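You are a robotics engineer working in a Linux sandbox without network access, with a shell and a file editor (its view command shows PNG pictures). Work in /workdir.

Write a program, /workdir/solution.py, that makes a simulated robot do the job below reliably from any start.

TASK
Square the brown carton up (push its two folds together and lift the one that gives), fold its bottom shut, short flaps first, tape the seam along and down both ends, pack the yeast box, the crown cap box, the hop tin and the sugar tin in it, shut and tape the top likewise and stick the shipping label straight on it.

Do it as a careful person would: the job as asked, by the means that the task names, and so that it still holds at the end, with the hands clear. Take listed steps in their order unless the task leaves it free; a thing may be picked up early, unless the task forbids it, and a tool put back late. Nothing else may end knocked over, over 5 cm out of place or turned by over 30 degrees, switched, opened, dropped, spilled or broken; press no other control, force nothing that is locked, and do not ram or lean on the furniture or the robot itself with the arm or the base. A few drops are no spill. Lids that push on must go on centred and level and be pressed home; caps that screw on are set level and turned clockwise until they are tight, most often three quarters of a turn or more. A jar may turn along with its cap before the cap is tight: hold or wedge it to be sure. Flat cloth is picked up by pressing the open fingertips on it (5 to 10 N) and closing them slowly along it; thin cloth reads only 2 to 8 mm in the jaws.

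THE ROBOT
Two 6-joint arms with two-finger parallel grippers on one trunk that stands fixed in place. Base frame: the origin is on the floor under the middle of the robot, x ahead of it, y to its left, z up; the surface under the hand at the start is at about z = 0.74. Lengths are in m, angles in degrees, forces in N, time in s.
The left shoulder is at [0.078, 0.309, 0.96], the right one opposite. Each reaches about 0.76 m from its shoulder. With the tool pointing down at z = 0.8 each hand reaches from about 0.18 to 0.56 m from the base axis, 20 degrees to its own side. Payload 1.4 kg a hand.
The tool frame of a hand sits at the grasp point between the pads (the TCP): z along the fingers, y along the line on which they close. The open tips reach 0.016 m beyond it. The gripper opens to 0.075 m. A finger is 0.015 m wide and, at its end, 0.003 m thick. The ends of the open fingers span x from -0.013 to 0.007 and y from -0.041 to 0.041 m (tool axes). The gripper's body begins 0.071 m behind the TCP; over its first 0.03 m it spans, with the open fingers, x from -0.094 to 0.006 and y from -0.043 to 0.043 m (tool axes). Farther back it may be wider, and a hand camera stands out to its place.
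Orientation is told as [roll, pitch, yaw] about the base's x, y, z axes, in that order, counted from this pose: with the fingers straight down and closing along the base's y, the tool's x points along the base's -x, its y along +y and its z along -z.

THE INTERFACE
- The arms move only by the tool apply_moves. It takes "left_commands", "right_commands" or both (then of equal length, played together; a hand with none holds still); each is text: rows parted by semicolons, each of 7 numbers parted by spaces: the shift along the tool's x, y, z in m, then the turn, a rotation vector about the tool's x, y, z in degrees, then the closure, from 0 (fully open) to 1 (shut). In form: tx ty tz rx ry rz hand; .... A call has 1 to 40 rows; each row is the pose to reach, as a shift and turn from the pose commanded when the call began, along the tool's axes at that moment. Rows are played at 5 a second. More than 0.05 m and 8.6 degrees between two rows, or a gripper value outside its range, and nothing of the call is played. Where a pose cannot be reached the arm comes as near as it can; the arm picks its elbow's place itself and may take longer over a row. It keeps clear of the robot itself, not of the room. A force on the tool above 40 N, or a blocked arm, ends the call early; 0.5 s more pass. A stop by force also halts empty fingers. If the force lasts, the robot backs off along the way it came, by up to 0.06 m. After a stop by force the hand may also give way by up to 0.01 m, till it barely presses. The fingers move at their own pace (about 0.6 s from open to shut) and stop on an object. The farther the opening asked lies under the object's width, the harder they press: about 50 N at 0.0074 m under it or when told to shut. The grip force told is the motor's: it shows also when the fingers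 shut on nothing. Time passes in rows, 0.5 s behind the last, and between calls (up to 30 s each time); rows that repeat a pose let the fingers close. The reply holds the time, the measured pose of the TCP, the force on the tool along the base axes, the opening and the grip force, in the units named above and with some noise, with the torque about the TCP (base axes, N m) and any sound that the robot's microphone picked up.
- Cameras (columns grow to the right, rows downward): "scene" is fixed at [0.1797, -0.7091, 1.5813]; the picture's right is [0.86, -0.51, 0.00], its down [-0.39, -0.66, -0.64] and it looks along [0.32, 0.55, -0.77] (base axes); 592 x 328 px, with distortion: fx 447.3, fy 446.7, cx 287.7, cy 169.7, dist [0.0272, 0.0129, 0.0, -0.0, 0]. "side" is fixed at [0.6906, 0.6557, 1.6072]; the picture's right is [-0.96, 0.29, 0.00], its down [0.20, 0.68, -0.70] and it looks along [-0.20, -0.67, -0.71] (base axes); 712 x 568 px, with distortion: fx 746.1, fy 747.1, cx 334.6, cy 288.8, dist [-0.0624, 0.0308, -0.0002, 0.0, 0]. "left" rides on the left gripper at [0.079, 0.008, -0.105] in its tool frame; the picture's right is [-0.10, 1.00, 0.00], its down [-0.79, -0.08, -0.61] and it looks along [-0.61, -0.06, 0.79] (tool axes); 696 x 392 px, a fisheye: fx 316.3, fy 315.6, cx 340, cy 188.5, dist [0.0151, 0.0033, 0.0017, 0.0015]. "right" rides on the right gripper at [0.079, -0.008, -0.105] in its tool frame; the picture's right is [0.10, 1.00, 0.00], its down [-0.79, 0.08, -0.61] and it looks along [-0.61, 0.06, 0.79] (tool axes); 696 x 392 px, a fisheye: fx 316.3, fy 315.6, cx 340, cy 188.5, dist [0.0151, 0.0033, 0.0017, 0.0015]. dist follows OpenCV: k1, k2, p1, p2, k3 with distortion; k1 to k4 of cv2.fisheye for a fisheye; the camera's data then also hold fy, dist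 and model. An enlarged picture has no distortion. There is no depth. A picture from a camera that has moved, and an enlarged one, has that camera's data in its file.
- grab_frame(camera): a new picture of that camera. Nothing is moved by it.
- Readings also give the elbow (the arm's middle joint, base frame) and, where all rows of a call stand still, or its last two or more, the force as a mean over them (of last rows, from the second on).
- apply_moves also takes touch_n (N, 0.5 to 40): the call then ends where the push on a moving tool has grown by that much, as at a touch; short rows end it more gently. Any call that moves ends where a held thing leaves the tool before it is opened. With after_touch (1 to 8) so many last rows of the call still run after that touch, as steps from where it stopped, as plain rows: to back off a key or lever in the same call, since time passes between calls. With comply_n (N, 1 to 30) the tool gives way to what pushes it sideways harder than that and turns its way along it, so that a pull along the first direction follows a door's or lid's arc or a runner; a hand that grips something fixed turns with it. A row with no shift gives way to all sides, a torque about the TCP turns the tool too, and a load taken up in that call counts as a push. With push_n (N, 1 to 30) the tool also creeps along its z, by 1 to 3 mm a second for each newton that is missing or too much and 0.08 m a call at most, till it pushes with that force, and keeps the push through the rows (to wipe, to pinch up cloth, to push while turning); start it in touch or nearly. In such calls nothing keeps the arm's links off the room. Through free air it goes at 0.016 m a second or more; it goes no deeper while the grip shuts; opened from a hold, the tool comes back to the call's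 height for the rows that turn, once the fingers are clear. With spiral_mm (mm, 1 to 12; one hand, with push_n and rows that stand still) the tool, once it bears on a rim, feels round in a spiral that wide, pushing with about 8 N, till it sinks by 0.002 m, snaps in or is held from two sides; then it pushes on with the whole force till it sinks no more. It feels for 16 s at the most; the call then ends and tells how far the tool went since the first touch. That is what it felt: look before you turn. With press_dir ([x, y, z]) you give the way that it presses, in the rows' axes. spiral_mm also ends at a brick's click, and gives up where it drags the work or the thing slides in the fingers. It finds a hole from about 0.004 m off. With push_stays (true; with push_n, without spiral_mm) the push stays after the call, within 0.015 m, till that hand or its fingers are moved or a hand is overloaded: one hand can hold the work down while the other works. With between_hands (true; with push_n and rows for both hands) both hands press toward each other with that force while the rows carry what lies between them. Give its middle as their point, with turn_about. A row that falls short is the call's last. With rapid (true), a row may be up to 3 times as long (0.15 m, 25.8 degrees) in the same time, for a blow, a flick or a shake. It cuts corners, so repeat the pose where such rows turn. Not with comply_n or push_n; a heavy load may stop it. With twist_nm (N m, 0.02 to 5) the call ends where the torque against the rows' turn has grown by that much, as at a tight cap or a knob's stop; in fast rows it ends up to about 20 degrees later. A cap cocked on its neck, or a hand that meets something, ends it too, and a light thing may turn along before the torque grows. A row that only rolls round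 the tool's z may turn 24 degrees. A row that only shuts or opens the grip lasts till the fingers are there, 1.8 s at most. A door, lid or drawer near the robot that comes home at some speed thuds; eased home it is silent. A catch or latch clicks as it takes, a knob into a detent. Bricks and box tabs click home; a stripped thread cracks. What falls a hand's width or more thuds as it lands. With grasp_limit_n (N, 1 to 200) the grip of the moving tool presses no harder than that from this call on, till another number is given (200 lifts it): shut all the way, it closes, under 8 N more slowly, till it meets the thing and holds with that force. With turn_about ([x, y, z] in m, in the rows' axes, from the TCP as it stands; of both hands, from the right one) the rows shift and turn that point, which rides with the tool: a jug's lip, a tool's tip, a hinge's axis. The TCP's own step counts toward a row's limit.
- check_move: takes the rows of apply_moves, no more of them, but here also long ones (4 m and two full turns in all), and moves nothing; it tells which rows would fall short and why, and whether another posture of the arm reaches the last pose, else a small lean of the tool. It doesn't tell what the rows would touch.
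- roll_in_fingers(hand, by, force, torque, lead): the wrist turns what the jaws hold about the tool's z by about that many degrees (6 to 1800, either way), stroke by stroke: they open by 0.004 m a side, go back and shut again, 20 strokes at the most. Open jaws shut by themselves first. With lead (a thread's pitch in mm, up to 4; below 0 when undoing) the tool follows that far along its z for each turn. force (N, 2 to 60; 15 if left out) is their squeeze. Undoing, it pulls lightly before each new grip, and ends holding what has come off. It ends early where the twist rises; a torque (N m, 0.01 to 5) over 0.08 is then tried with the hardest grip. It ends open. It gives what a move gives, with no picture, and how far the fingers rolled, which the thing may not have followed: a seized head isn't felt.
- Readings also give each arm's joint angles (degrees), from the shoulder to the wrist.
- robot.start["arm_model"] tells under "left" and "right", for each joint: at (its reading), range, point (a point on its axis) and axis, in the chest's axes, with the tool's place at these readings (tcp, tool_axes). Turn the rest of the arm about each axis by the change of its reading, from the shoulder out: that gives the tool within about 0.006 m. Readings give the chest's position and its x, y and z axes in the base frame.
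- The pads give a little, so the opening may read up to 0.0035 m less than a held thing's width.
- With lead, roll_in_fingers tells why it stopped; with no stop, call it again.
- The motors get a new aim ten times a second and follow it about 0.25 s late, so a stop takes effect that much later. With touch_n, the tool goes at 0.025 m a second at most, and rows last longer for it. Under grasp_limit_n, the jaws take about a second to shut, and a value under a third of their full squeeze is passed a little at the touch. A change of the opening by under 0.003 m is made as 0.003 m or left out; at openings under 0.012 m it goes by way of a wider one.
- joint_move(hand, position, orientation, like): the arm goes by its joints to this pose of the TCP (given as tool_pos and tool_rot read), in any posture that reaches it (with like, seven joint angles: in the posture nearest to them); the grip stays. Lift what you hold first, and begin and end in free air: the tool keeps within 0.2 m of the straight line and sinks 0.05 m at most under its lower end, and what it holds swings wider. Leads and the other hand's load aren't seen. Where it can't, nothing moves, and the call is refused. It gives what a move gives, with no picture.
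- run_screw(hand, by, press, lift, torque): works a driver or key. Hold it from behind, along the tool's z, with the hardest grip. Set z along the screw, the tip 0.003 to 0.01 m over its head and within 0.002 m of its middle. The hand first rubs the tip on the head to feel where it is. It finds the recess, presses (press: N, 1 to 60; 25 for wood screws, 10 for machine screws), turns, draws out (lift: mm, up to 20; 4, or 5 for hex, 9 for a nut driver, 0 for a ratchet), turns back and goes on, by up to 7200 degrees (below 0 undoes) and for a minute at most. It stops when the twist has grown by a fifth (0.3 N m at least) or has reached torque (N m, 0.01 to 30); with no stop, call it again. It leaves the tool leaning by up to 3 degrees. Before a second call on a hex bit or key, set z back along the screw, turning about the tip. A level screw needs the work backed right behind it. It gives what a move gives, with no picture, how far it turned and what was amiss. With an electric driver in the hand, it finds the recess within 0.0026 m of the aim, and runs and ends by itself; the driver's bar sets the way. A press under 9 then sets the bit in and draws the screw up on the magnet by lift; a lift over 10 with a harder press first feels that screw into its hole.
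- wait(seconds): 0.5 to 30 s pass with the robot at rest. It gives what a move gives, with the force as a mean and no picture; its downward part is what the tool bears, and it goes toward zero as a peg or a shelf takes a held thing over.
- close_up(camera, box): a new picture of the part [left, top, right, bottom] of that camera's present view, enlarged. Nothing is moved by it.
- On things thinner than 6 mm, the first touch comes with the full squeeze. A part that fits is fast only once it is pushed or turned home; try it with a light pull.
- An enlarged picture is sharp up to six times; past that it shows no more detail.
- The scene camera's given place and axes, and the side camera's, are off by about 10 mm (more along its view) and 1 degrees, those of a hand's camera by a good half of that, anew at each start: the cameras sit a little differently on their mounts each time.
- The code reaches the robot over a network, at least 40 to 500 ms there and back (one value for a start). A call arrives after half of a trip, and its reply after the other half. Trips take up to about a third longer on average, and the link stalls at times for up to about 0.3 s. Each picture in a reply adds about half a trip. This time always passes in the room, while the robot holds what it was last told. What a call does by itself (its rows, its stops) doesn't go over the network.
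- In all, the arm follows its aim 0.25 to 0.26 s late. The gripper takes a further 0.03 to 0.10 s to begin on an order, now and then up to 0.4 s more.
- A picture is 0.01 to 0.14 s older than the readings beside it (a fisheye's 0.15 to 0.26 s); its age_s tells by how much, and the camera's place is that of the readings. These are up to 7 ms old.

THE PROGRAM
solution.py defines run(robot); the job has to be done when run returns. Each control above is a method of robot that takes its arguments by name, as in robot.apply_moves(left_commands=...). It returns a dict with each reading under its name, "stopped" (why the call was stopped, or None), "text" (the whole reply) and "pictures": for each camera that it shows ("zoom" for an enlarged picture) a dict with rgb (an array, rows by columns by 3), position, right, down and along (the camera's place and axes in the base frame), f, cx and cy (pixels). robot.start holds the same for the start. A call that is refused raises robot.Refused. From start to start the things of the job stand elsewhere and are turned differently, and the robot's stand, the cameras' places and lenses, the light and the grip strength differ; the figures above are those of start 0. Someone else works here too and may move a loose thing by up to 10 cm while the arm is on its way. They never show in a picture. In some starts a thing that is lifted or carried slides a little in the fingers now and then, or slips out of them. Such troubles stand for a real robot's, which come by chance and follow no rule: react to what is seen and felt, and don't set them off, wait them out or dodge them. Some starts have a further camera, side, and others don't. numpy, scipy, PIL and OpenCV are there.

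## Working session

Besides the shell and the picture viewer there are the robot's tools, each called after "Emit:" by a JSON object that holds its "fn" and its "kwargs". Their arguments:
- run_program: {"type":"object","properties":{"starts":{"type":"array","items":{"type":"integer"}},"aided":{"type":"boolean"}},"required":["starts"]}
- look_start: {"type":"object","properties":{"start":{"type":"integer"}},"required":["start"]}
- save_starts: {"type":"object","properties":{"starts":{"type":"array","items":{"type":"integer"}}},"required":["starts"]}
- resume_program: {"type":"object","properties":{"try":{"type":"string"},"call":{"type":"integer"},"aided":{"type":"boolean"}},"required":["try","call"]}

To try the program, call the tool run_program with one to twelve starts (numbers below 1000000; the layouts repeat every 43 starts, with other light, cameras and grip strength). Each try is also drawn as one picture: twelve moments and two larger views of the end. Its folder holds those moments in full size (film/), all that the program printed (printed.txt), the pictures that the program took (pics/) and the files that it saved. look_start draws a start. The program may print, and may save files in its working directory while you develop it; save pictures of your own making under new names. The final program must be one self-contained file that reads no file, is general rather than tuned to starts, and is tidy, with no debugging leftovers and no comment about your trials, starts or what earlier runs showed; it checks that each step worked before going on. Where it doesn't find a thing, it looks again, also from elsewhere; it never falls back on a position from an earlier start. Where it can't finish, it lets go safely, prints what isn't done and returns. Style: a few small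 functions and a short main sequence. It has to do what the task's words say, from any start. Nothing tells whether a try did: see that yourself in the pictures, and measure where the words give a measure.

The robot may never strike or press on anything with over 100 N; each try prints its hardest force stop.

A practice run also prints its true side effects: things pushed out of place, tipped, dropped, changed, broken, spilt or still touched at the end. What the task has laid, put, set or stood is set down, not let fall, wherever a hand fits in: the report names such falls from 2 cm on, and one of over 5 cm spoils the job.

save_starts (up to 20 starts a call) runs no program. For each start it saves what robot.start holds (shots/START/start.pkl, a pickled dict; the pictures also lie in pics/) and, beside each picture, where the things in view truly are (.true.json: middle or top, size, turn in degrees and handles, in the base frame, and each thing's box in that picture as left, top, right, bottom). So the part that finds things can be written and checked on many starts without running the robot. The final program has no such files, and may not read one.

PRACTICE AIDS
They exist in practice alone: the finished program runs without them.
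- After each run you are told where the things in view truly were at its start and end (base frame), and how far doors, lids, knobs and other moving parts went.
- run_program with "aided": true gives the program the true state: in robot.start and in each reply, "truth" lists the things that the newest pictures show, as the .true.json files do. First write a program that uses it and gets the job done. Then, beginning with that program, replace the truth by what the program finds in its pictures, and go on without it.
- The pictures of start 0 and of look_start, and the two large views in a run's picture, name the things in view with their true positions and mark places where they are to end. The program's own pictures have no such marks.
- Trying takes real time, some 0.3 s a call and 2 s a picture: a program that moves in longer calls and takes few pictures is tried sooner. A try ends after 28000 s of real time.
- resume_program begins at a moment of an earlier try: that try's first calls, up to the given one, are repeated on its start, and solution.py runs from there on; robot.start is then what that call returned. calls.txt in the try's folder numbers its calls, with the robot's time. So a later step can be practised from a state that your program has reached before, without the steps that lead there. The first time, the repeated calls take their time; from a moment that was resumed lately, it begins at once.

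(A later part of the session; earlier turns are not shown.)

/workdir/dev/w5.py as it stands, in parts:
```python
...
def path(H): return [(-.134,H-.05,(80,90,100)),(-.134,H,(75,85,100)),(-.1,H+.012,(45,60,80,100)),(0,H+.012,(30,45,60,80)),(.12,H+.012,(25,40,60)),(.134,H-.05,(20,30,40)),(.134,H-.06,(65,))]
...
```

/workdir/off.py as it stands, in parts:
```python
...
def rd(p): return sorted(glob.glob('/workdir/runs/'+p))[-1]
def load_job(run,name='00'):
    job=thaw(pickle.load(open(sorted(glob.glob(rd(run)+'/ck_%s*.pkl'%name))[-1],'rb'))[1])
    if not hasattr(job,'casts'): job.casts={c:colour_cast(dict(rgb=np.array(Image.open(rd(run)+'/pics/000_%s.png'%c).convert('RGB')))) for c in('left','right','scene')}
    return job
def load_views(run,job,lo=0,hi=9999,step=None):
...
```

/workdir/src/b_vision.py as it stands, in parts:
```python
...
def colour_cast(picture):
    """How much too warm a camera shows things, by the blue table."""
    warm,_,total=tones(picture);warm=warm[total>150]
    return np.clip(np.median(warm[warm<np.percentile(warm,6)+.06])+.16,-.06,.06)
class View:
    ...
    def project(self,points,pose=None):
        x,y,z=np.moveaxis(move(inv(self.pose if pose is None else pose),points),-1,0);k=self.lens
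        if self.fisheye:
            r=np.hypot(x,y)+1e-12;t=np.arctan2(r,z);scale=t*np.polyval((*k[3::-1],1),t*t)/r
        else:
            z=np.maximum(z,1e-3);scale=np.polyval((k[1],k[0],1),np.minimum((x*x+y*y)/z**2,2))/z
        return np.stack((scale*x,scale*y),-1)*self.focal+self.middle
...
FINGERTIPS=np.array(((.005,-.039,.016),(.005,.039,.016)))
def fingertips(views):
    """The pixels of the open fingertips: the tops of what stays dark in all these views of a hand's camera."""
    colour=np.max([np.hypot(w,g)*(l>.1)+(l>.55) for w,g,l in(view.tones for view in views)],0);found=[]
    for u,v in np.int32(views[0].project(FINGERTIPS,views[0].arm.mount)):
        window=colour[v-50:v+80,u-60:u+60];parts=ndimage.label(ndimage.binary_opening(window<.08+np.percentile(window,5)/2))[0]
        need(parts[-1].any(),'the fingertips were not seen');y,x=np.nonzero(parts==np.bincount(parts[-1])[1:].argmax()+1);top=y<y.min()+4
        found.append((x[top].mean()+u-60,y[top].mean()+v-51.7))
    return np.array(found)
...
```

```bash
cd /workdir && cat src/g_tape.py src/h_pack.py src/z_dev.py; cat dry.py; which black yapf autopep8 ruff pyflakes; python3 -c "import black" ; python3 -c "import pyflakes"
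```

```text
'## The tape gun'
'# Grips on the handle: the fetching ones suit the gun where it lies at first.'
FETCHING_GRIPS=[shift(-.19,.029,-.006)@ry(-pitch)@DOWN for pitch in(35,25,15)]
TAPING_GRIP=shift(-.188,.029,-.004)@ry(-15)@rz(180)@DOWN
def carrying(job,G,force=(0,0,0)):
    """The right hand's aim for the gun to be at G, its roller pushing with that force."""
    return job.right.loaded(G@job.gun.grip,force,G[:3,3],((0,0,Gun.WEIGHT),move(G,Gun.MIDDLE)))
def over_gun(place,grip):
    """Where the hand waits over that grip, with all of the gun in view."""
    return place@Gun.LYING@shift(.05*np.sign(grip[0,0]),0,.1)@grip
def take_gun(job,grip):
    arm,gun=job.right,job.gun
    job.hover(gun,lambda:{arm:[(M,.2) for M in over(arm,over_gun(gun.frame,grip))]},'right');G=gun.frame@Gun.LYING
    job.go({arm:[raised(G@grip,.04),G@grip]},speed=.08,hold=1);need(.015<job.grip(arm)<.028,'the handle of the tape gun was missed');gun.grip=grip
    if gun.home is None: gun.home=gun.frame
    job.go({arm:[carrying(job,raised(G,z)) for z in(.01,.125)]},speed=.08,hold=1)
def lay_gun(job,place):
    arm,gun,G=job.right,job.gun,place@Gun.LYING;M,lookout=G@gun.grip,over_gun(place,gun.grip)
    job.go({arm:[carrying(job,raised(G,z)) for z in(.125,.02)]},hold=1);job.go({arm:[carrying(job,G),M]},speed=.05,hold=1)
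    gun.grip,gun.values=None,np.r_[place[:2,3],heading(place)];job.go({arm:[(None,.2),None,raised(M,.06),lookout]},hold=1);job.stayed(gun,'right')
def gun_grip(job,*places):
    """The grip that is most comfortable at all these places of the gun."""
    clutter=job.clutter(job.gun)
    return max([*FETCHING_GRIPS,TAPING_GRIP],key=lambda grip:min(roominess(job.right,clutter,place@Gun.LYING@grip) for place in places))
def move_gun(job,place): take_gun(job,gun_grip(job,job.gun.frame,place));lay_gun(job,place)
def park_gun(job):
    """Have the gun lie where the right hand can take it for taping, clear of the work."""
    gun=job.gun;home=gun.frame if gun.home is None else gun.home;clutter=job.clutter(gun,job.carton);grips=TAPING_GRIP,gun_grip(job,home)
    rim=(-.294,.018,0),(-.294,.04,0),(-.14,.095,0),(-.07,.1,0),(.012,.03,0),(.012,-.017,0)
    def room(place,grips=grips,slack=0):
        G=spot(*place)@Gun.LYING;points=move(G,rim);hands=[G@grip for grip in grips]
        gaps=job.bench(0,-.225)[1,3]-points[:,1].max(),points[:,1].min()-home[1,3]+.085,move(G,Gun.MIDDLE)[0]-job.table.near-.03
        return min(job.right.ease(*hands,*[raised(M,.1) for M in hands])/500,min(gaps)+slack,distance(np.vstack([points,*[move(M,HAND_POINTS) for M in hands]]),clutter))
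    if room(gun.values,[TAPING_GRIP],.03)>0: return
    place=max(grid(np.arange(.33,.56,.02),np.arange(-.52,-.24,.02),np.arange(30,91,7.5)),key=room);log('park',place,room(place))
    need(room(place)>0,'there is no room to turn the tape gun');move_gun(job,spot(*place))
def return_gun(job):
    gun=job.gun
    for _ in range(3):
        if gun.home is None or all(apart(gun.frame,gun.home)<(.025,12)): return
        move_gun(job,gun.home)
    raise Trouble('the tape gun is not back in its place')
def regard_gun(job):
    """See by the roll of tape how the gun sits in the fingers, as it may slide in them; tells whether it still sits straight."""
    view,=job.look('right');roll=view.arm.true(view.q)@inv(job.gun.grip)@Gun.ROLL
    slide,_,agree=fit([view],lambda d:blocks(*drum(roll@shift(*d),.053,.024,10)),(0,0,0),(.01,.003,.01),'vivid',('dull',),(40,20,10,4));log('   slide',(slide*1000).round(1),'%.2f'%agree)
    if agree>.35 and np.linalg.norm(slide)>.003: job.gun.grip=shift(-slide[0],0,-slide[2])@job.gun.grip
    return agree>.35

'## Taping'
'# How far down the ends the roller goes.'
LOW=-.044
def over_seam(job,along,z,slope):
    """The gun with its roller at that place over the middle of the carton's top, and its handle rising at that slope."""
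    return job.carton.top@shift(along,0,z)@axes((-cos(slope),0,-sin(slope)),(-sin(slope),0,cos(slope)),(0,1,0))
def rolling(job,along,z,slope,ahead=0,down=0): return carrying(job,over_seam(job,along,z,slope),job.carton.frame[:3,:3]@(ahead,0,-down))
def roll(job,*way,speed=.05,hold=1):
    """Lead the roller through points given as for `rolling`; tells how far along and how high it got."""
    regard_gun(job);job.go({job.right:[rolling(job,*point) for point in way]},speed=speed,hold=hold)
    at=(inv(job.carton.top)@job.right.pose@inv(job.gun.grip))[:3,3];log('   roller',mm(at),job.heard);return at[[0,2]]
def hold_shut(job):
    """Press both long flaps down with the open fingertips of the left hand."""
    arm,carton=job.left,job.carton
    def press(z,force): return arm.loaded(carton.top@tip((.075,0,z),leaning(35,0,180)),(0,0,-force))
    job.go({arm:[(press(.09,0),.05),press(.055,0)]},hold=1)
    job.go({arm:[(press(.04,4),.05),(press(.028,12),.25),(press(.014,14),.38),(press(0,17),.45)]},speed=.05,hold=2)
    carton.values[[4,6]]=90;job.stayed(carton,'left','scene')
def steadying(job,along=0,down=0):
    """The left hand's aim for its shut fingertips to press on the top beside the seam."""
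    return job.left.loaded(job.carton.top@tip((0,-.068,0),leaning(8,-18,180)),job.carton.frame[:3,:3]@(along,0,-down))
def tape_far_end(job):
    """Feel for the far end and roll up it; tells whether the tape was heard to come off the roll."""
    job.heard=[];wall,_=roll(job,(-.125,LOW,85))
    roll(job,(wall,LOW,85,4),(wall,LOW,85,8),hold=2);roll(job,(wall,0,85,8));stuck=job.heard.count('rip')>1
    roll(job,(wall,0,83),(wall-.005,.025,80),speed=.08);return stuck
def tape_top(job):
    """Roll along the seam; once the tape holds the flaps, the left hand makes way. Tells whether the strip stayed whole."""
    left=job.left;job.heard=[];_,top=roll(job,(-.1,.025,80),(-.1,0,80),speed=.08)
    roll(job,(-.1,top,80,1,4),(-.09,top,80,1,8),(-.06,top,80,1,8),hold=2);snap('top');beside=steadying(job)
    job.go({left:[left.pose,shift(-.01,.01,.02)@left.pose]},speed=.08);job.go({left:(shift(*job.carton.frame[:3,:3]@(.06,-.02,.03))@beside,1)})
    job.go({left:[raised(beside,.02),beside,steadying(job,0,14)]},speed=.1,hold=1)
    for point in(.03,top,55,1,8),(.11,top,40,1,8): roll(job,point,speed=.06)
    roll(job,(.115,top,38),(.15,top+.003,35),(.15,-.012,35),speed=.08);return job.heard.count('rip')>2 and 'snap' not in job.heard
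def tape_near_end(job):
    """Roll down the near end and tip the gun till its blade cuts the tape; tells whether the tape was heard to come off the roll."""
    job.heard=[];wall,_=roll(job,(.125,-.012,35))
    job.go({job.right:rolling(job,wall,-.015,35,-5),job.left:steadying(job,3,18)},speed=.06,hold=1)
    roll(job,(wall,-.02,35,-9),(wall,LOW,35,-9),speed=.04,hold=2);snap('near')
    for slope in 44,52,60:
        if 'snap' not in job.heard: roll(job,(wall,LOW,slope,-8,1),speed=.04,hold=2)
    job.go({job.right:[rolling(job,.145,LOW,55),rolling(job,.18,.04,55)],job.left:steadying(job,0,15)},speed=.1);return 'rip' in job.heard
def way_to_seam(job):
    """Poses of the gun on the way from where it lies to beside the far end of the seam."""
    aside=shift(0,-.1,.02)@over_seam(job,-.16,.01,85)
    return placed((.45,-.22,job.carton.top[2,3]+.075),between(job.gun.frame@Gun.LYING,aside,.5)),aside
def bring_gun(job):
    """Carry the gun behind the far end of the carton; if it has turned in the fingers on the way, lay it down and take it anew."""
    for _ in range(4):
        take_gun(job,TAPING_GRIP);way=[carrying(job,G) for G in way_to_seam(job)]+[rolling(job,-.16,0,85),rolling(job,-.156,LOW,85)]
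        job.go({job.right:way},hold=1)
        if regard_gun(job): return
        job.go({job.right:way[::-1]});lay_gun(job,job.gun.frame)
    raise Trouble('the tape gun does not stay straight in the fingers')
def run_tape(job):
    """Lay one strip up the far end, along the seam and down the near end; tells for each part whether it stuck."""
    left,right=job.left,job.right;stuck=tape_far_end(job),tape_top(job),tape_near_end(job);log('stuck',stuck)
    job.go({right:[carrying(job,shift(*.16*job.carton.frame[:3,1])@over_seam(job,.1,.06,55)),carrying(job,way_to_seam(job)[0])]})
    job.go({left:[left.pose,shift(0,.02,.05)@left.pose]});return stuck
def tape_seen(job):
    """Whether the seam and the near end are more orange than the card beside them."""
    carton=job.carton
    job.go({job.left:(carton.top@tip((.15,-.02,.07),leaning(30,-10,180)),0)},hold=1);job.stayed(carton,'left','scene');view,=job.look('left')
    strip=np.array([(x,0,0) for x in np.linspace(-.11,.11,8)]+[(.124,0,-z) for z in(.012,.03)])
    middle,sides=([view.see('warmth',move(carton.top,strip+(0,k*y,0))) for k in(1,-1)] for y in(.01,.045))
    log('tape',np.mean(middle,0)-np.mean(sides,0));return min(np.mean(middle,0)-np.mean(sides,0))>.04
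def tape_seam(job):
    park_gun(job);job.inspect();hold_shut(job);bring_gun(job);stuck=run_tape(job);lay_gun(job,job.gun.frame)
    need(tape_seen(job),'the tape does not lie all along the seam');need(stuck[0],'the tape did not stick to the far end')
'## Packing'
def in_carton(job,x,y,z,pitch=0):
    """The left hand in or over the open carton."""
    return job.carton.frame@shift(x,y,z)@ry(pitch)@rz(180)@DOWN
def lies_inside(job,good):
    """Look into the carton for a good's colour. With no table in view, even a pale blue counts."""
    job.go({job.left:(in_carton(job,.07,0,.245,8),0)},hold=1);view,=job.look('left')
    colour='bluish' if good.colour=='blue' else good.colour
    shown=view.see(colour,move(job.carton.frame,grid(np.arange(-.11,.11,.004),np.arange(-.075,.075,.004),.04))).mean()
    log('inside',good.name,'%.3f'%shown);return shown>.007
def pack_one(job,good):
    """Lower a good into its slot between the standing flaps."""
    arm=job.left;settle(job);take(job,good,UPRIGHT_GRIP);y,floor=SLOTS[good.name];height=good.grip[2,3]
    def at(x,y,z,pitch=0): return in_carton(job,x,y,z+height,pitch)
    way=[at(-.015,0,.215,10),at(-.008,0,.17,5),at(0,y/2,.1),at(0,y,floor+.045)]
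    job.go({arm:[raised(arm.aim,.07),at(.24,.02,.215,15),way[0]]},hold=1);job.go({arm:way[1:]},speed=.12,hold=1)
    job.go({arm:at(0,y,floor+.001)},speed=.06,hold=2);need(arm.gap>.03,f'the {good.name} slipped');good.grip,good.released=None,True
    job.go({arm:(None,1-(2*good.half[1]+.012)/.075)},hold=2,grasp_limit_n=200);job.go({arm:way[::-1]},speed=.15)
    '# Glare may hide its colour; then it must not show anywhere else.'
    need(lies_inside(job,good) or not good.find(look_round(job,OVERLOOK),job.table),f'the {good.name} is not in the carton')
def pack(job):
    for good in job.goods:
        if good not in job.loose: continue
        if not(good.released and lies_inside(job,good)): pack_one(job,good)
        job.loose.remove(good)

'## The label'
def pinching(frame,yaw,x,z):
    """The pose of a hand that pinches the label's free end, which it bends up, at that place of the frame."""
    return frame@tip((x,0,z),ry(28)@rz(yaw)@ry(-90)@rz(90)@DOWN)
def lay_label(job,place):
    """Peel the label off by its free end, and let it down on its place, far end first."""
    arm,label=job.right,job.label;clutter=job.clutter(label)
    def comfort(yaw):
        poses=[pinching(label.frame,yaw,x,Label.HEIGHT+z) for x,z in((-.04,0),(-.1,.05))]
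        room=min(distance(move(M,HAND_POINTS),clutter) for M in poses)
        return min(10,arm.ease(*poses,pinching(place,yaw,-.04,0),pinching(place,yaw,-.09,.07)),400*room-10)-abs(yaw-5)/8
    yaw=max(range(-30,41,10),key=comfort);log('label',yaw,comfort(yaw))
    def at_feeder(x,z): return pinching(label.frame,yaw,x,Label.HEIGHT+z)
    def at_carton(x,z): return pinching(place,yaw,x,z)
    job.go({job.left:mirrored(job.left,.33,.42,1.,0,-20,0)});job.hover(label,lambda:{arm:(at_feeder(-.1,.05),.55)},'right')
    job.go({arm:[at_feeder(-.075,.003),at_feeder(-.04,.003)]},speed=.06,hold=1);job.go({arm:(at_feeder(-.0385,.008),.88)},hold=2);job.grip(arm)
    job.go({arm:[at_feeder(-.06,.016),at_feeder(-.1,.06)]},speed=.04)
    job.go({arm:[placed(at_feeder(-.12,.14)[:3,3],between(arm.aim,at_carton(0,0),.3)),at_carton(-.02,.1),at_carton(-.02,.08)]},hold=1);snap('hanging','right')
    job.go({arm:[at_carton(*point) for point in((-.02,.05),(-.03,.035),(-.038,.012),(-.038,-.005))]},speed=.04,hold=2)
    job.go({arm:[at_carton(-.038,.012),(at_carton(-.038,.016),.85)]},speed=.04,hold=3)
    job.go({arm:[at_carton(-.07,.025),at_carton(-.09,.07)]},speed=.04);job.go({arm:[raised(arm.aim,.06),mirrored(arm,*WATCH)]});snap('laid')
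def label_turn(job,place):
    """By how much the label on the carton is turned from its place; None if it is not there."""
    def shape(values): return blocks((place@shift(*values[:2])@rz(values[2]),Label.HALF))
    values,_,agree=fit(job.look(),shape,(0,0,0),(.015,.015,8),'paper',('card','tape'));log('label at',values,agree)
    return values[2] if agree>.35 else None
def stick_label(job):
    """Lay the label beside the tape, along the seam, and press it down."""
    arm,carton=job.left,job.inspect();place=carton.top@shift(y=-.042)@rz(180)
    def press(x,z,force=0): return arm.loaded(place@tip((x,0,z),leaning(-8,15,0)),(0,0,-force))
    if label_turn(job,place) is None: lay_label(job,place)
    job.go({arm:(press(.035,.06),1)})
    for x in(.035,0,-.04):
        job.go({arm:[press(x,.02),press(x,0),press(x,0,8)]},speed=.07,hold=2);job.go({arm:[press(x,0),press(x,.02)]},speed=.1)
    job.go({arm:press(-.04,.08)});job.watch();turned=label_turn(job,place)
    need(turned is not None,'the label is not on the carton');need(abs(turned)<8,'the label is askew')
# ---------------- development harness (not part of the final program)
import pickle,base64,zlib,time,traceback
from PIL import Image
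np.set_printoptions(precision=3,suppress=True,linewidth=250)
class Dev: gauge=None;agree=[];t=0;n=0;k=0;truth={};job=None;step='';file=open('log.txt','a');dry=False
def log(*a): Dev.file.write('[%d %.0fs] '%(Dev.n,Dev.t)+' '.join(str(x) for x in a)+'\n');Dev.file.flush()
def mm(v): return '('+' '.join('%d'%round(x*1000) for x in v)+')'
class Spy:
    def __init__(s,robot): s.robot=robot;s.start=robot.start;s.Refused=robot.Refused
    def __getattr__(s,name):
        def call(**kw):
            if Dev.n>1300: raise SystemExit('too many calls')
            r=getattr(s.robot,name)(**kw);Dev.n+=1;Dev.t=r.get('time_s',Dev.t);Dev.last=r
            for t in r.get('truth',[]): Dev.truth[t['name']]=dict(t,n=Dev.n)
            return r
        return call
def true_of(name,key='centre'):
    t=Dev.truth.get(name);return t and t.get(key)
def flaps(r): return ' '.join('%s%.0f'%(''.join(w[0] for w in t['name'].split()[2:]),t['now']) for t in sorted(r.get('truth',[]),key=lambda t:t['name']) if 'now' in t and(abs(t['now'])>1.5))
def snap(tag='',cam='side',at=None,rad=.25):
    "debug picture"
    if Dev.dry or not SNAPS: return
    if cam not in Dev.cams: cam='scene'
    if at is None and cam=='side': at=(.42,0,.85);rad=.36
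    if at is None: r=Dev.job.robot.grab_frame(camera=cam)
    else:
        p=Dev.cams[cam];d=np.asarray(at)-p['position'];z=d@p['along'];H,W=p['shape'][:2]
        u=p['cx']+p['f']*(d@p['right'])/z;v=p['cy']+p['f']*(d@p['down'])/z;k=p['f']*rad/z
        r=Dev.job.robot.close_up(camera=cam,box=[int(x) for x in(max(0,u-k),max(0,v-k*.7),min(W,u+k),min(H,v+k*.7))])
    Dev.k+=1;n='s%03d_%s_%s'%(Dev.n,Dev.step,tag);Image.fromarray(list(r['pictures'].values())[0]['rgb']).save(n+'.jpg',quality=88);log('   snap',n,flaps(r))
_play=Body.play
def play(self,tracks,**o):
    try: return _play(self,tracks,**o)
    finally:
        r=Dev.last;ex=[l for l in r['text'].split('\n') if not re.match(r'(time_s|stops so far|left_|right_|chest|(left|right) joints allow|truth|$)',l)]
        log('  play',len(next(iter(tracks.values()))),o or '',*['%s %s e%s %.0fdeg F%s g%.1f q%s'%(a.name[0].upper(),mm(a.pose[:3,3]),mm(a.reading[:3,3]-a.sent[:3,3]),apart(a.reading,a.sent)[1],mm(np.array(r.get(a.name+'_mean force',r[a.name+'_contact_force']))/1000),a.gap*1000,mm(a.q/DEG/1000)) for a in tracks],*ex)
Body.play=play
_View=View.__init__
def view_init(s,picture,cast,pose,arm=None,q=None):
    _View(s,picture,cast,pose,arm,q);s.picture=picture
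    if Dev.job and not Dev.dry:
        s.n=Dev.n;n='v%03d_%s'%(Dev.n,arm.name if arm else 'scene');Image.fromarray(picture['rgb']).save(n+'.png',compress_level=1)
        pickle.dump(dict(p={k:v for k,v in picture.items() if k!='rgb'},pose=pose,q=s.q,arm=arm and arm.name,step=Dev.step,truth=Dev.last.get('truth'),tools=[a.pose for a in Dev.job.arms]),open(n+'.pkl','wb'))
View.__init__=view_init
def freeze(job):
    import io
    f=io.BytesIO();P=pickle.Pickler(f);names={id(v):k for k,v in globals().items() if isinstance(v,type) or k in('FLAT','BOTTOM_UP','TOP_DOWN','ON_END','UPRIGHT')};names[id(job.robot)]='robot'
    P.persistent_id=lambda o:names.get(id(o)) if names.get(id(o)) in('robot','FLAT','BOTTOM_UP','TOP_DOWN','ON_END','UPRIGHT','Job','Arm','Carton','Good','Gun','Label','Table') else None
    P.dump(job);return f.getvalue()
def thaw(data,robot=None):
    import io
    U=pickle.Unpickler(io.BytesIO(data));U.persistent_load=lambda k:robot if k=='robot' else globals()[k];return U.load()
def checkpoint(index,name):
    job=Dev.job;job.wait(.5);pickle.dump((index,freeze(job),Dev.n,Dev.cams,Dev.gauge),open('ck_%s.pkl'%name,'wb'));log('CHECKPOINT',name,Dev.n)
def truly(thing):
    "true values of a thing, from the pictures of the last few calls"
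    T={k:t for k,t in Dev.truth.items() if t['n']>Dev.n-(30 if Dev.step=='survey' else 3)}
    def true(name,off=(0,0,0),a=0):
        t=T.get(name)
        return t and np.r_[move(spot(*t['centre'][:2],t['yaw']+a),off)[:2],t['yaw']+a]
    if isinstance(thing,Gun): return true('red tape gun',(.141,-.046,0))
    if isinstance(thing,Label): return true('shipping label',a=90)
    if isinstance(thing,Good): return true(thing.name)
    if thing.stance is FLAT: return true('brown carton',(0,-.085,0),90)
    a,b=T.get('brown carton'),T.get('brown carton back wall')
    if a and b: return np.r_[np.add(a['centre'],b['centre'])[:2]/2,a['yaw']]
_find=Thing.find;_fit=fit
def fit(*a,**k): r=_fit(*a,**k);Dev.agree.append(round(float(r[2]),2));return r
def find(thing,views,table=None):
    Dev.agree=[];was=None if thing.values is None else thing.values.copy();ok=_find(thing,views,table);t=truly(thing)
    if ok and t is not None and Dev.gauge is None: Dev.gauge=thing.values[:2]-t[:2]
    log('  find',thing.name,Dev.agree[:1] if ok and len(Dev.agree)>1 else Dev.agree,'%.2f'%ok,ok and '%s %s'%(mm(thing.values[:2]),mm(thing.values[2:]/1000)),'moved',ok and was is not None and mm(thing.values[:2]-was[:2]),'ERR' if ok and t is not None else '',*([mm(thing.values[:2]-t[:2]-Dev.gauge),'%.0f'%wrap(thing.values[2]-t[2],180)] if ok and t is not None else []),
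        flaps({'truth':[t for t in Dev.truth.values() if t['n']>Dev.n-3]}) if isinstance(thing,Carton) and thing.stance is not FLAT else '')
    for v in views:
        if hasattr(v,'n') and len(views)<4: pickle.dump((thing.name,was,thing.values,getattr(thing,'stance',None),getattr(thing,'other_flaps',None)),open('f%03d.pkl'%Dev.n,'wb'))
    return ok
Thing.find=find
def run(robot):
    robot=Spy(robot);first=0
    if STATE:
        first,d,Dev.n,Dev.cams,Dev.gauge=pickle.loads(zlib.decompress(base64.b64decode(STATE)));job=thaw(d,robot);job.__dict__.setdefault('casts',CASTS)
    if STATE and hasattr(job,'gun_home') and first>6: job.gun.home=job.gun_home
    if STATE: pass
    else: job=Job(robot);Dev.cams={k:dict({a:b for a,b in p.items() if a!='rgb'},shape=p['rgb'].shape) for k,p in robot.start['pictures'].items()}
    Dev.job=job;globals().get('PATCH',lambda job:0)(job)
    try:
        for i,(what,step) in enumerate(STEPS):
            if i<first: continue
            Dev.step=step.__name__;Dev.i=i;log('STEP',i,Dev.step);t=time.process_time();ok=attempt(job,step);log('cpu %.0f'%(time.process_time()-t))
            if not ok: log('GAVE UP',Dev.step);snap('gaveup');give_up(job,[w for w,_ in STEPS[i:]]);return
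            if i==0: log('table',np.array(job.table))
            checkpoint(i+1,'%02d_%s'%(i,Dev.step));snap('end')
            if i==STOP: break
        log('DONE')
    except Exception:
        log('CRASH',traceback.format_exc())
        if Dev.dry: raise
"""kinematic dry run of solution.py: python3 dry.py START[,START..|all] [v] [look]"""
import sys,pickle,os,re,numpy as np
sys.path.insert(0,'/workdir/dev')
import tr
LI,SX,SF,SM,BEAM=pickle.load(open('/workdir/dev/spheres.pkl','rb'))
os.makedirs('/tmp/dry',exist_ok=True);os.chdir('/tmp/dry')
SRC=compile(open('/workdir/solution.py').read(),'/workdir/solution.py','exec')
ALL=pickle.load(open('/workdir/layouts.pkl','rb'))
def one(start):
    open('log.txt','w').close();N={'__name__':'sol'};exec(SRC,N);__import__('time').sleep=lambda s:0;Dev=N['Dev'];Dev.dry=True
    chain,solve,inv,shift,turn,DEG,unit,spot,move,apart=(N[k] for k in 'chain solve inv shift turn DEG unit spot move apart'.split())
    st=pickle.load(open(f'/workdir/shots/{start}/start.pkl','rb'));W=ALL[start];out={}
    def warn(kind,value,*more):
        k=('%d%s'%(Dev.i,Dev.step[:6]),kind)
        if k not in out or value<out[k][0]: out[k]=(value,'#%d'%(Dev.n+1),*more)
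    def spheres(side,q,c):
        M,P,A=chain(side,q);F=[];T=lambda p,R:np.r_[np.c_[R,p],[[0,0,0,1]]]
        for i in(1,2):
            x=unit(P[i+1]-P[i]);F.append(T(P[i],np.c_[x,A[1],np.cross(x,A[1])]))
        F+=[T(P[4],np.c_[A[4],A[1],np.cross(A[4],A[1])]),T(P[5],np.c_[A[4],np.cross(A[5],A[4]),A[5]]),M]
        F=np.array(F)[LI];x=SX[:,:3]+(1-c)*SF[:,None]*(0,.0375,0)
        return np.einsum('nij,nj->ni',F[:,:3,:3],x)+F[:,:3,3]
    class Fake:
        class Refused(Exception): pass
        start=st;t=0
        def __init__(s): s.m={n:[N['Arm'](n,k,st).reading,0] for n,k in(('left',1),('right',-1))}
        def reply(s):
            r=dict(text='',stopped=None,time_s=s.t)
            for n,(M,g) in s.m.items():
                q=solve(1 if n=='left' else -1,M)
                r.update({n+'_tool_pos':M[:3,3],n+'_tool_rot':N['Rotation'].from_matrix((M@N['DOWN'])[:3,:3]).as_euler('xyz',degrees=True),n+'_joint angles':np.insert(q/DEG,2,0),n+'_contact_force':[0,0,0],n+'_finger_gap':max(.003,.075*(1-g))})
            return r
        def apply_moves(s,**kw):
            Q={};TR={n:[s.m[n][0]] for n in s.m}
            for n,side in(('left',1),('right',-1)):
                c,g=s.m[n];Q[n]=[spheres(side,solve(side,c),g)];was=c
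                for x in kw.get(n+'_commands','').split(';'):
                    if not x: continue
                    x=np.array(x.split(),float);M=c@shift(*x[:3])@turn(x[3:6]*DEG);q=solve(side,M);d=apart(was,M);was=M
                    if d[0]>.05 or d[1]>8.6: warn(n+' ROW TOO LONG',-1,d)
                    e=np.minimum(q-N['LIMITS'][:,0],N['LIMITS'][:,1]-q)/DEG
                    if e.min()<0: warn(n+' limit',round(e.min()),'j%d'%(e.argmin()+1))
                    if apart(chain(side,q)[0],M)[0]>.002: warn(n+' TOO FAR',-1)
                    Q[n].append(spheres(side,q,x[6]));TR[n].append(M);s.m[n]=[M,x[6]]
            rows=max(map(len,Q.values()))-1
            for i in range(1,rows+1):
                P={n:Q[n][min(i,len(Q[n])-1)] for n in Q}
                g=np.linalg.norm(P['left'][:,None]-P['right'][None],axis=2)-SX[:,3][:,None]-SX[:,3]-SM
                if g.min()<.015: warn('arms',round(g.min()*1000),i,tuple(map(int,np.unravel_index(g.argmin(),g.shape))))
                for n,a in P.items():
                    if len(Q[n])==1: continue
                    bb=(np.linalg.norm(np.maximum(np.c_[a[:,0]-.173,a[:,2]-.852],0),axis=1)-SX[:,3])[3:];b=bb.min();t=(a[:,2]-SX[:,3]-.74)[:20].min()
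                    if b<.01: warn(n+' beam',round(b*1000),i,int(bb.argmin())+3,a[bb.argmin()+3].round(3))
                    if t<.008: warn(n+' table',round(t*1000),i)
                    for name,(poses,half) in N['obstacles'](Dev.job,W).items():
                        d=np.abs(np.einsum('nmi,mij->nmj',a[:,None]-poses[:,:3,3],poses[:,:3,:3]))-half
                        d=(np.linalg.norm(np.maximum(d,0),axis=2)+np.minimum(d.max(2),0)-SX[:,3:4])[SF==0]
                        if d.min()<.002: warn(n+' '+name,round(d.min()*1000),i,tuple(map(int,np.unravel_index(d.argmin(),d.shape))))
                if Dev.job.gun.grip is not None:
                    G=Dev.job.right.true(solve(-1,TR['right'][min(i,len(TR['right'])-1)]))@inv(Dev.job.gun.grip);pts=move(G,[(-.104+.053*np.cos(a),.056+.053*np.sin(a),z) for a in np.arange(0,6.3,.5) for z in(-.024,.024)]+[(-.294,.029,0),(-.25,.029,0)]+([(.012,.03,-.025),(.012,-.017,-.025)] if abs(G[2,2])>.7 else []))
                    for name,shape in N['obstacles'](Dev.job,W).items():
                        d=N['distance'](pts,shape)
                        if d<.01: warn('gun-'+name,round(d*1000),i)
                    g=(np.linalg.norm(P['left'][:,None]-pts[None],axis=2)-SX[:,3:4]).min()
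                    if g<.01: warn('gun-left',round(g*1000),i)
            s.t+=rows/5+.7;return s.reply()
        def wait(s,seconds): s.t+=seconds;return s.reply()
        def joint_move(s,hand,position,orientation,like=None):
            s.m[hand][0]=shift(*position)@turn(N['Rotation'].from_euler('xyz',orientation,degrees=True).as_rotvec())@N['DOWN'];s.t+=2;return s.reply()
        def grab_frame(s,camera): s.t+=.4;return dict(text='',pictures={camera:st['pictures'][camera]})
    joints=N['Arm'].joints;order=N['Arm'].order
    def checked(arm,M):
        d=apart(arm.true(joints(arm,M)),M)
        if d[0]>.002 or d[1]>3: warn(arm.name+' clamp',-round(d[1]),'%dmm'%(d[0]*1000),M[:3,3].round(2),(joints(arm,M)/DEG).round().astype(int))
        return order(arm,M)
    N['Arm'].order=checked
    exec(open('/workdir/stubs.py').read(),dict(N=N,W=W,warn=warn,np=np,LOOK='look' in sys.argv))
    f=Fake()
    try: N['run'](f)
    except Exception as e:
        if 'v' in sys.argv: raise
        warn('CRASH',repr(e))
    print('start %d: %d calls %.0f s'%(start,Dev.n,f.t),'' if 'v' in sys.argv else '| '.join('%s %s %s'%(*k,v[0]) for k,v in out.items()))
    if 'v' in sys.argv:
        for k,v in out.items(): print('  ',*k,*v)
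if __name__=='__main__':
    import warnings;warnings.simplefilter('ignore')
    for s in range(43) if sys.argv[1]=='all' else map(int,sys.argv[1].split(',')): one(s)which: no black in (/usr/local/sbin:/usr/local/bin:/usr/sbin:/usr/bin:/sbin:/bin)
which: no yapf in (/usr/local/sbin:/usr/local/bin:/usr/sbin:/usr/bin:/sbin:/bin)
which: no autopep8 in (/usr/local/sbin:/usr/local/bin:/usr/sbin:/usr/bin:/sbin:/bin)
which: no ruff in (/usr/local/sbin:/usr/local/bin:/usr/sbin:/usr/bin:/sbin:/bin)
which: no pyflakes in (/usr/local/sbin:/usr/local/bin:/usr/sbin:/usr/bin:/sbin:/bin)
Traceback (most recent call last):
  File "<string>", line 1, in <module>
    import black
ModuleNotFoundError: No module named 'black'
Traceback (most recent call last):
  File "<string>", line 1, in <module>
    import pyflakes
ModuleNotFoundError: No module named 'pyflakes'
```

```bash
cd /workdir && cat off.py | head -30; ls runs | tail -13; cat > /tmp/a.py <<'EOF'
from off import *
import glob,os
from PIL import Image
def tips(views,k,glare,thr=.08):
    colour=np.max([np.hypot(k*w,g)*(l>.1)+(l>glare) for w,g,l in(view.tones for view in views)],0);found=[]
    for u,v in np.int32(views[0].project(FINGERTIPS,views[0].arm.mount)):
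        window=colour[v-50:v+80,u-60:u+60];parts=ndimage.label(ndimage.binary_opening(window<thr+np.percentile(window,5)/2))[0]
        if not parts[-1].any(): found.append((np.nan,)*3);continue
        y,x=np.nonzero(parts==np.bincount(parts[-1])[1:].argmax()+1);top=y<y.min()+4
        found.append((x[top].mean()+u-60,y[top].mean()+v-51.7,len(y)))
    return np.array(found).round()
job=load_job('runs/074_start82','00')
run='runs/074_start88'
job.casts={c:float(colour_cast(dict(rgb=np.array(Image.open(run+'/pics/000_%s.png'%c).convert('RGB'))))) for c in('left','right','scene')}
V=load_views(run,job,0,26)
for arm in job.arms:
    own=[v for v in V if v.arm is arm][:8]
    for k,gl in((1,.55),(1,9),(.7,9),(.6,9),(.55,9),(.5,9),(.4,9)): print(arm.name,len(own),k,gl,tips(own,k,gl).ravel())
EOF
python3 - < /tmp/a.py
```

```text
"""offline helpers: from off import *"""
import pickle,os,glob,sys
os.makedirs('/tmp/dry',exist_ok=True);os.chdir('/tmp/dry')
import subprocess
exec(''.join(open(f).read()+'\n' for f in sorted(glob.glob('/workdir/src/[a-z]_*.py')))+'STATE=None;STOP=None;SNAPS=0\n',globals())
from PIL import Image,ImageDraw
def rd(p): return sorted(glob.glob('/workdir/runs/'+p))[-1]
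def load_job(run,name='00'):
    job=thaw(pickle.load(open(sorted(glob.glob(rd(run)+'/ck_%s*.pkl'%name))[-1],'rb'))[1])
    if not hasattr(job,'casts'): job.casts={c:colour_cast(dict(rgb=np.array(Image.open(rd(run)+'/pics/000_%s.png'%c).convert('RGB')))) for c in('left','right','scene')}
    return job
def load_views(run,job,lo=0,hi=9999,step=None):
    V=[]
    for f in sorted(glob.glob(rd(run)+'/v*.pkl'),key=lambda f:int(f.split('/v')[-1].split('_')[0])):
        n=int(f.split('/v')[-1].split('_')[0])
        if not lo<=n<=hi: continue
        d=pickle.load(open(f,'rb'))
        if step and d['step']!=step: continue
        p=dict(d['p'],rgb=np.array(Image.open(f[:-3]+'png')));arm=d['arm'] and getattr(job,d['arm'])
        v=View(p,job.casts[d['arm'] or 'scene'],arm.camera(d['q']) if arm else job.scene,arm,d['q']);v.n=n;v.truth={t['name']:t for t in d['truth'] or []};v.tools=d['tools'];v.extra=d;V.append(v)
    return V
def draw(view,shapes=(),crop=None,size=400,ink=None,edges=None,points=None):
    rgb=view.picture['rgb'] if ink is None else np.uint8(np.repeat(view.ink(ink)[...,None],3,2)*200+view.picture['rgb']*.2)
    H,W=rgb.shape[:2];box=(0,0,W,H)
    if crop is not None:
        c=view.project(np.array(crop[0]));r=view.focal[0]*crop[1]/np.linalg.norm(crop[0]-view.pose[:3,3]);box=(c[0]-r,c[1]-r*.75,c[0]+r,c[1]+r*.75)
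    k=size/(box[2]-box[0]);im=Image.fromarray(rgb).transform((size,int((box[3]-box[1])*k)),Image.EXTENT,box,Image.BICUBIC);D=ImageDraw.Draw(im)
    px=lambda p:(p+.5-box[:2])*k
    for shape,col in zip(shapes,('lime','magenta','cyan','yellow')):
        for pose,half in zip(*shape):
073_start81
074_start103
074_start111
074_start114
074_start118
074_start128
074_start82
074_start83
074_start84
074_start88
074_start89
074_start91
074_start95Traceback (most recent call last):
  File "<stdin>", line 12, in <module>
  File "/workdir/off.py", line 9, in load_job
    job=thaw(pickle.load(open(sorted(glob.glob(rd(run)+'/ck_%s*.pkl'%name))[-1],'rb'))[1])
                                               ~~^^^^^
  File "/workdir/off.py", line 7, in rd
    def rd(p): return sorted(glob.glob('/workdir/runs/'+p))[-1]
                      ~~~~~~~~~~~~~~~~~~~~~~~~~~~~~~~~~~~~~^^^^
IndexError: list index out of range
```

```bash
cd /workdir && sed -i "s#'runs/074_start82'#'074_start82'#; s#run='runs/074_start88'#run='074_start88'#; s#Image.open(run+#Image.open(rd(run)+#" /tmp/a.py && python3 - < /tmp/a.py
```

```text
left 8 1 0.55 [ 252.  163. 3025.  441.  154.  851.]
left 8 1 9 [ 252.  163. 3025.  434.  148. 2983.]
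left 8 0.7 9 [ 251.  163. 3209.  434.  147. 3489.]
left 8 0.6 9 [ 253.  158. 3449.  454.  121. 6147.]
left 8 0.55 9 [ 263.  114. 5464.  444.  121. 8064.]
left 8 0.5 9 [  263.   114.  6689.   481.   104. 10161.]
left 8 0.4 9 [  255.   114. 11815.   416.   100. 13682.]
right 8 1 0.55 [266. 167. 673.  nan  nan  nan]
right 8 1 9 [ 256.  169. 1282.  435.  185. 1911.]
right 8 0.7 9 [ 266.  164. 1920.  431.  182. 2216.]
right 8 0.6 9 [ 268.  161. 2542.  430.  170. 2428.]
right 8 0.55 9 [ 281.  132. 3204.  432.  169. 2620.]
right 8 0.5 9 [ 286.   97. 7364.  389.  111. 8154.]
right 8 0.4 9 [  277.    97.  9760.   400.   111. 11515.]
```

```bash
cd /workdir && cat > /tmp/a.py <<'EOF'
from off import *
def tips(views,least):
    found=[]
    for u,v in np.int32(views[0].project(FINGERTIPS,views[0].arm.mount)):
        w,g,l=np.swapaxes([view.tones for view in views],0,1)[...,v-50:v+80,u-60:u+60]
        for k in(1,.85,.7,.6):
            window=np.max(np.hypot(k*w,g)*(l>.1),0);parts=ndimage.label(ndimage.binary_opening(window<.08+np.percentile(window,5)/2))[0]
            y,x=np.nonzero(parts==np.bincount(parts[-1],minlength=2)[1:].argmax()+1)
            if len(y)>least: break
        top=y<y.min()+4;found.append((x[top].mean()+u-60,y[top].mean()+v-51.7,len(y),k*100))
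    return np.array(found).round()
job=load_job('074_start82','00')
for run in sorted(glob.glob('/workdir/runs/07[24]_start*')):
    run=os.path.basename(run)
    job.casts={c:float(colour_cast(dict(rgb=np.array(Image.open(rd(run)+'/pics/000_%s.png'%c).convert('RGB'))))) for c in('left','right','scene')}
    V=load_views(run,job,0,26);out=[]
    for arm in job.arms:
        own=[v for v in V if v.arm is arm][:8];t=tips(own,2300)
        try: d=abs(t[:,:2]-fingertips(own)).max().round()
        except Trouble: d=-1
        out+=[t[:,2:].ravel().astype(int),d]
    print(run,*out)
EOF
timeout 300 python3 - < /tmp/a.py
```

```text
072_start44 [2877  100 2554  100] 0.0 [2571  100 2372  100] 0.0
072_start45 [2781  100 3159  100] 0.0 [3524  100 2588  100] 0.0
072_start47 [3482  100 2803  100] 0.0 [2105   60 2005   60] 2.0
072_start48 [2988  100 2558   85] 0.0 [3943  100 3660  100] 0.0
072_start51 [2920  100 2812  100] 0.0 [2342   70 2349  100] 1.0
072_start52 [3487  100 3227  100] 0.0 [3463  100 3675  100] 0.0
072_start53 [2595  100 2497  100] 0.0 [2655  100 2524  100] 0.0
072_start54 [2906  100 2864  100] 0.0 [3072  100 3118  100] 0.0
072_start57 [2791  100 2369   70] 1.0 [3025  100 3466  100] 0.0
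072_start58 [2314  100 2325   85] 0.0 [2776  100 2588  100] 0.0
072_start59 [2897  100 3918  100] 0.0 [2325  100 2078   60] 8.0
072_start73 [3237  100 3123  100] 0.0 [2912  100 3711  100] 0.0
074_start103 [2744  100 2729  100] 0.0 [1976   60 2260   60] 5.0
074_start111 [2366  100 2908   60] 2.0 [2478  100 3562  100] 0.0
074_start114 [2010   60 2651   60] 7.0 [2977  100 3379  100] 0.0
074_start118 [2781  100 2529  100] 0.0 [2357  100 2405  100] 0.0
074_start128 [3073  100 3026   70] 1.0 [2325  100 2561   85] 0.0
074_start82 [3237  100 3039  100] 0.0 [2965  100 2935  100] 0.0
074_start83 [3598  100 3246  100] 0.0 [2977  100 3687  100] 0.0
074_start84 [3391  100 3195  100] 0.0 [2314  100 2474  100] 0.0
074_start88 [3025  100 2983  100] 7.0 [2542   60 2428   60] -1
074_start89 [3626  100 3065  100] 0.0 [2974  100 3587  100] 0.0
074_start91 [2689  100 2477   85] 1.0 [2516  100 2480  100] 0.0
074_start95 [2377   85 2891  100] 0.0 [2521  100 2779  100] 0.0
```

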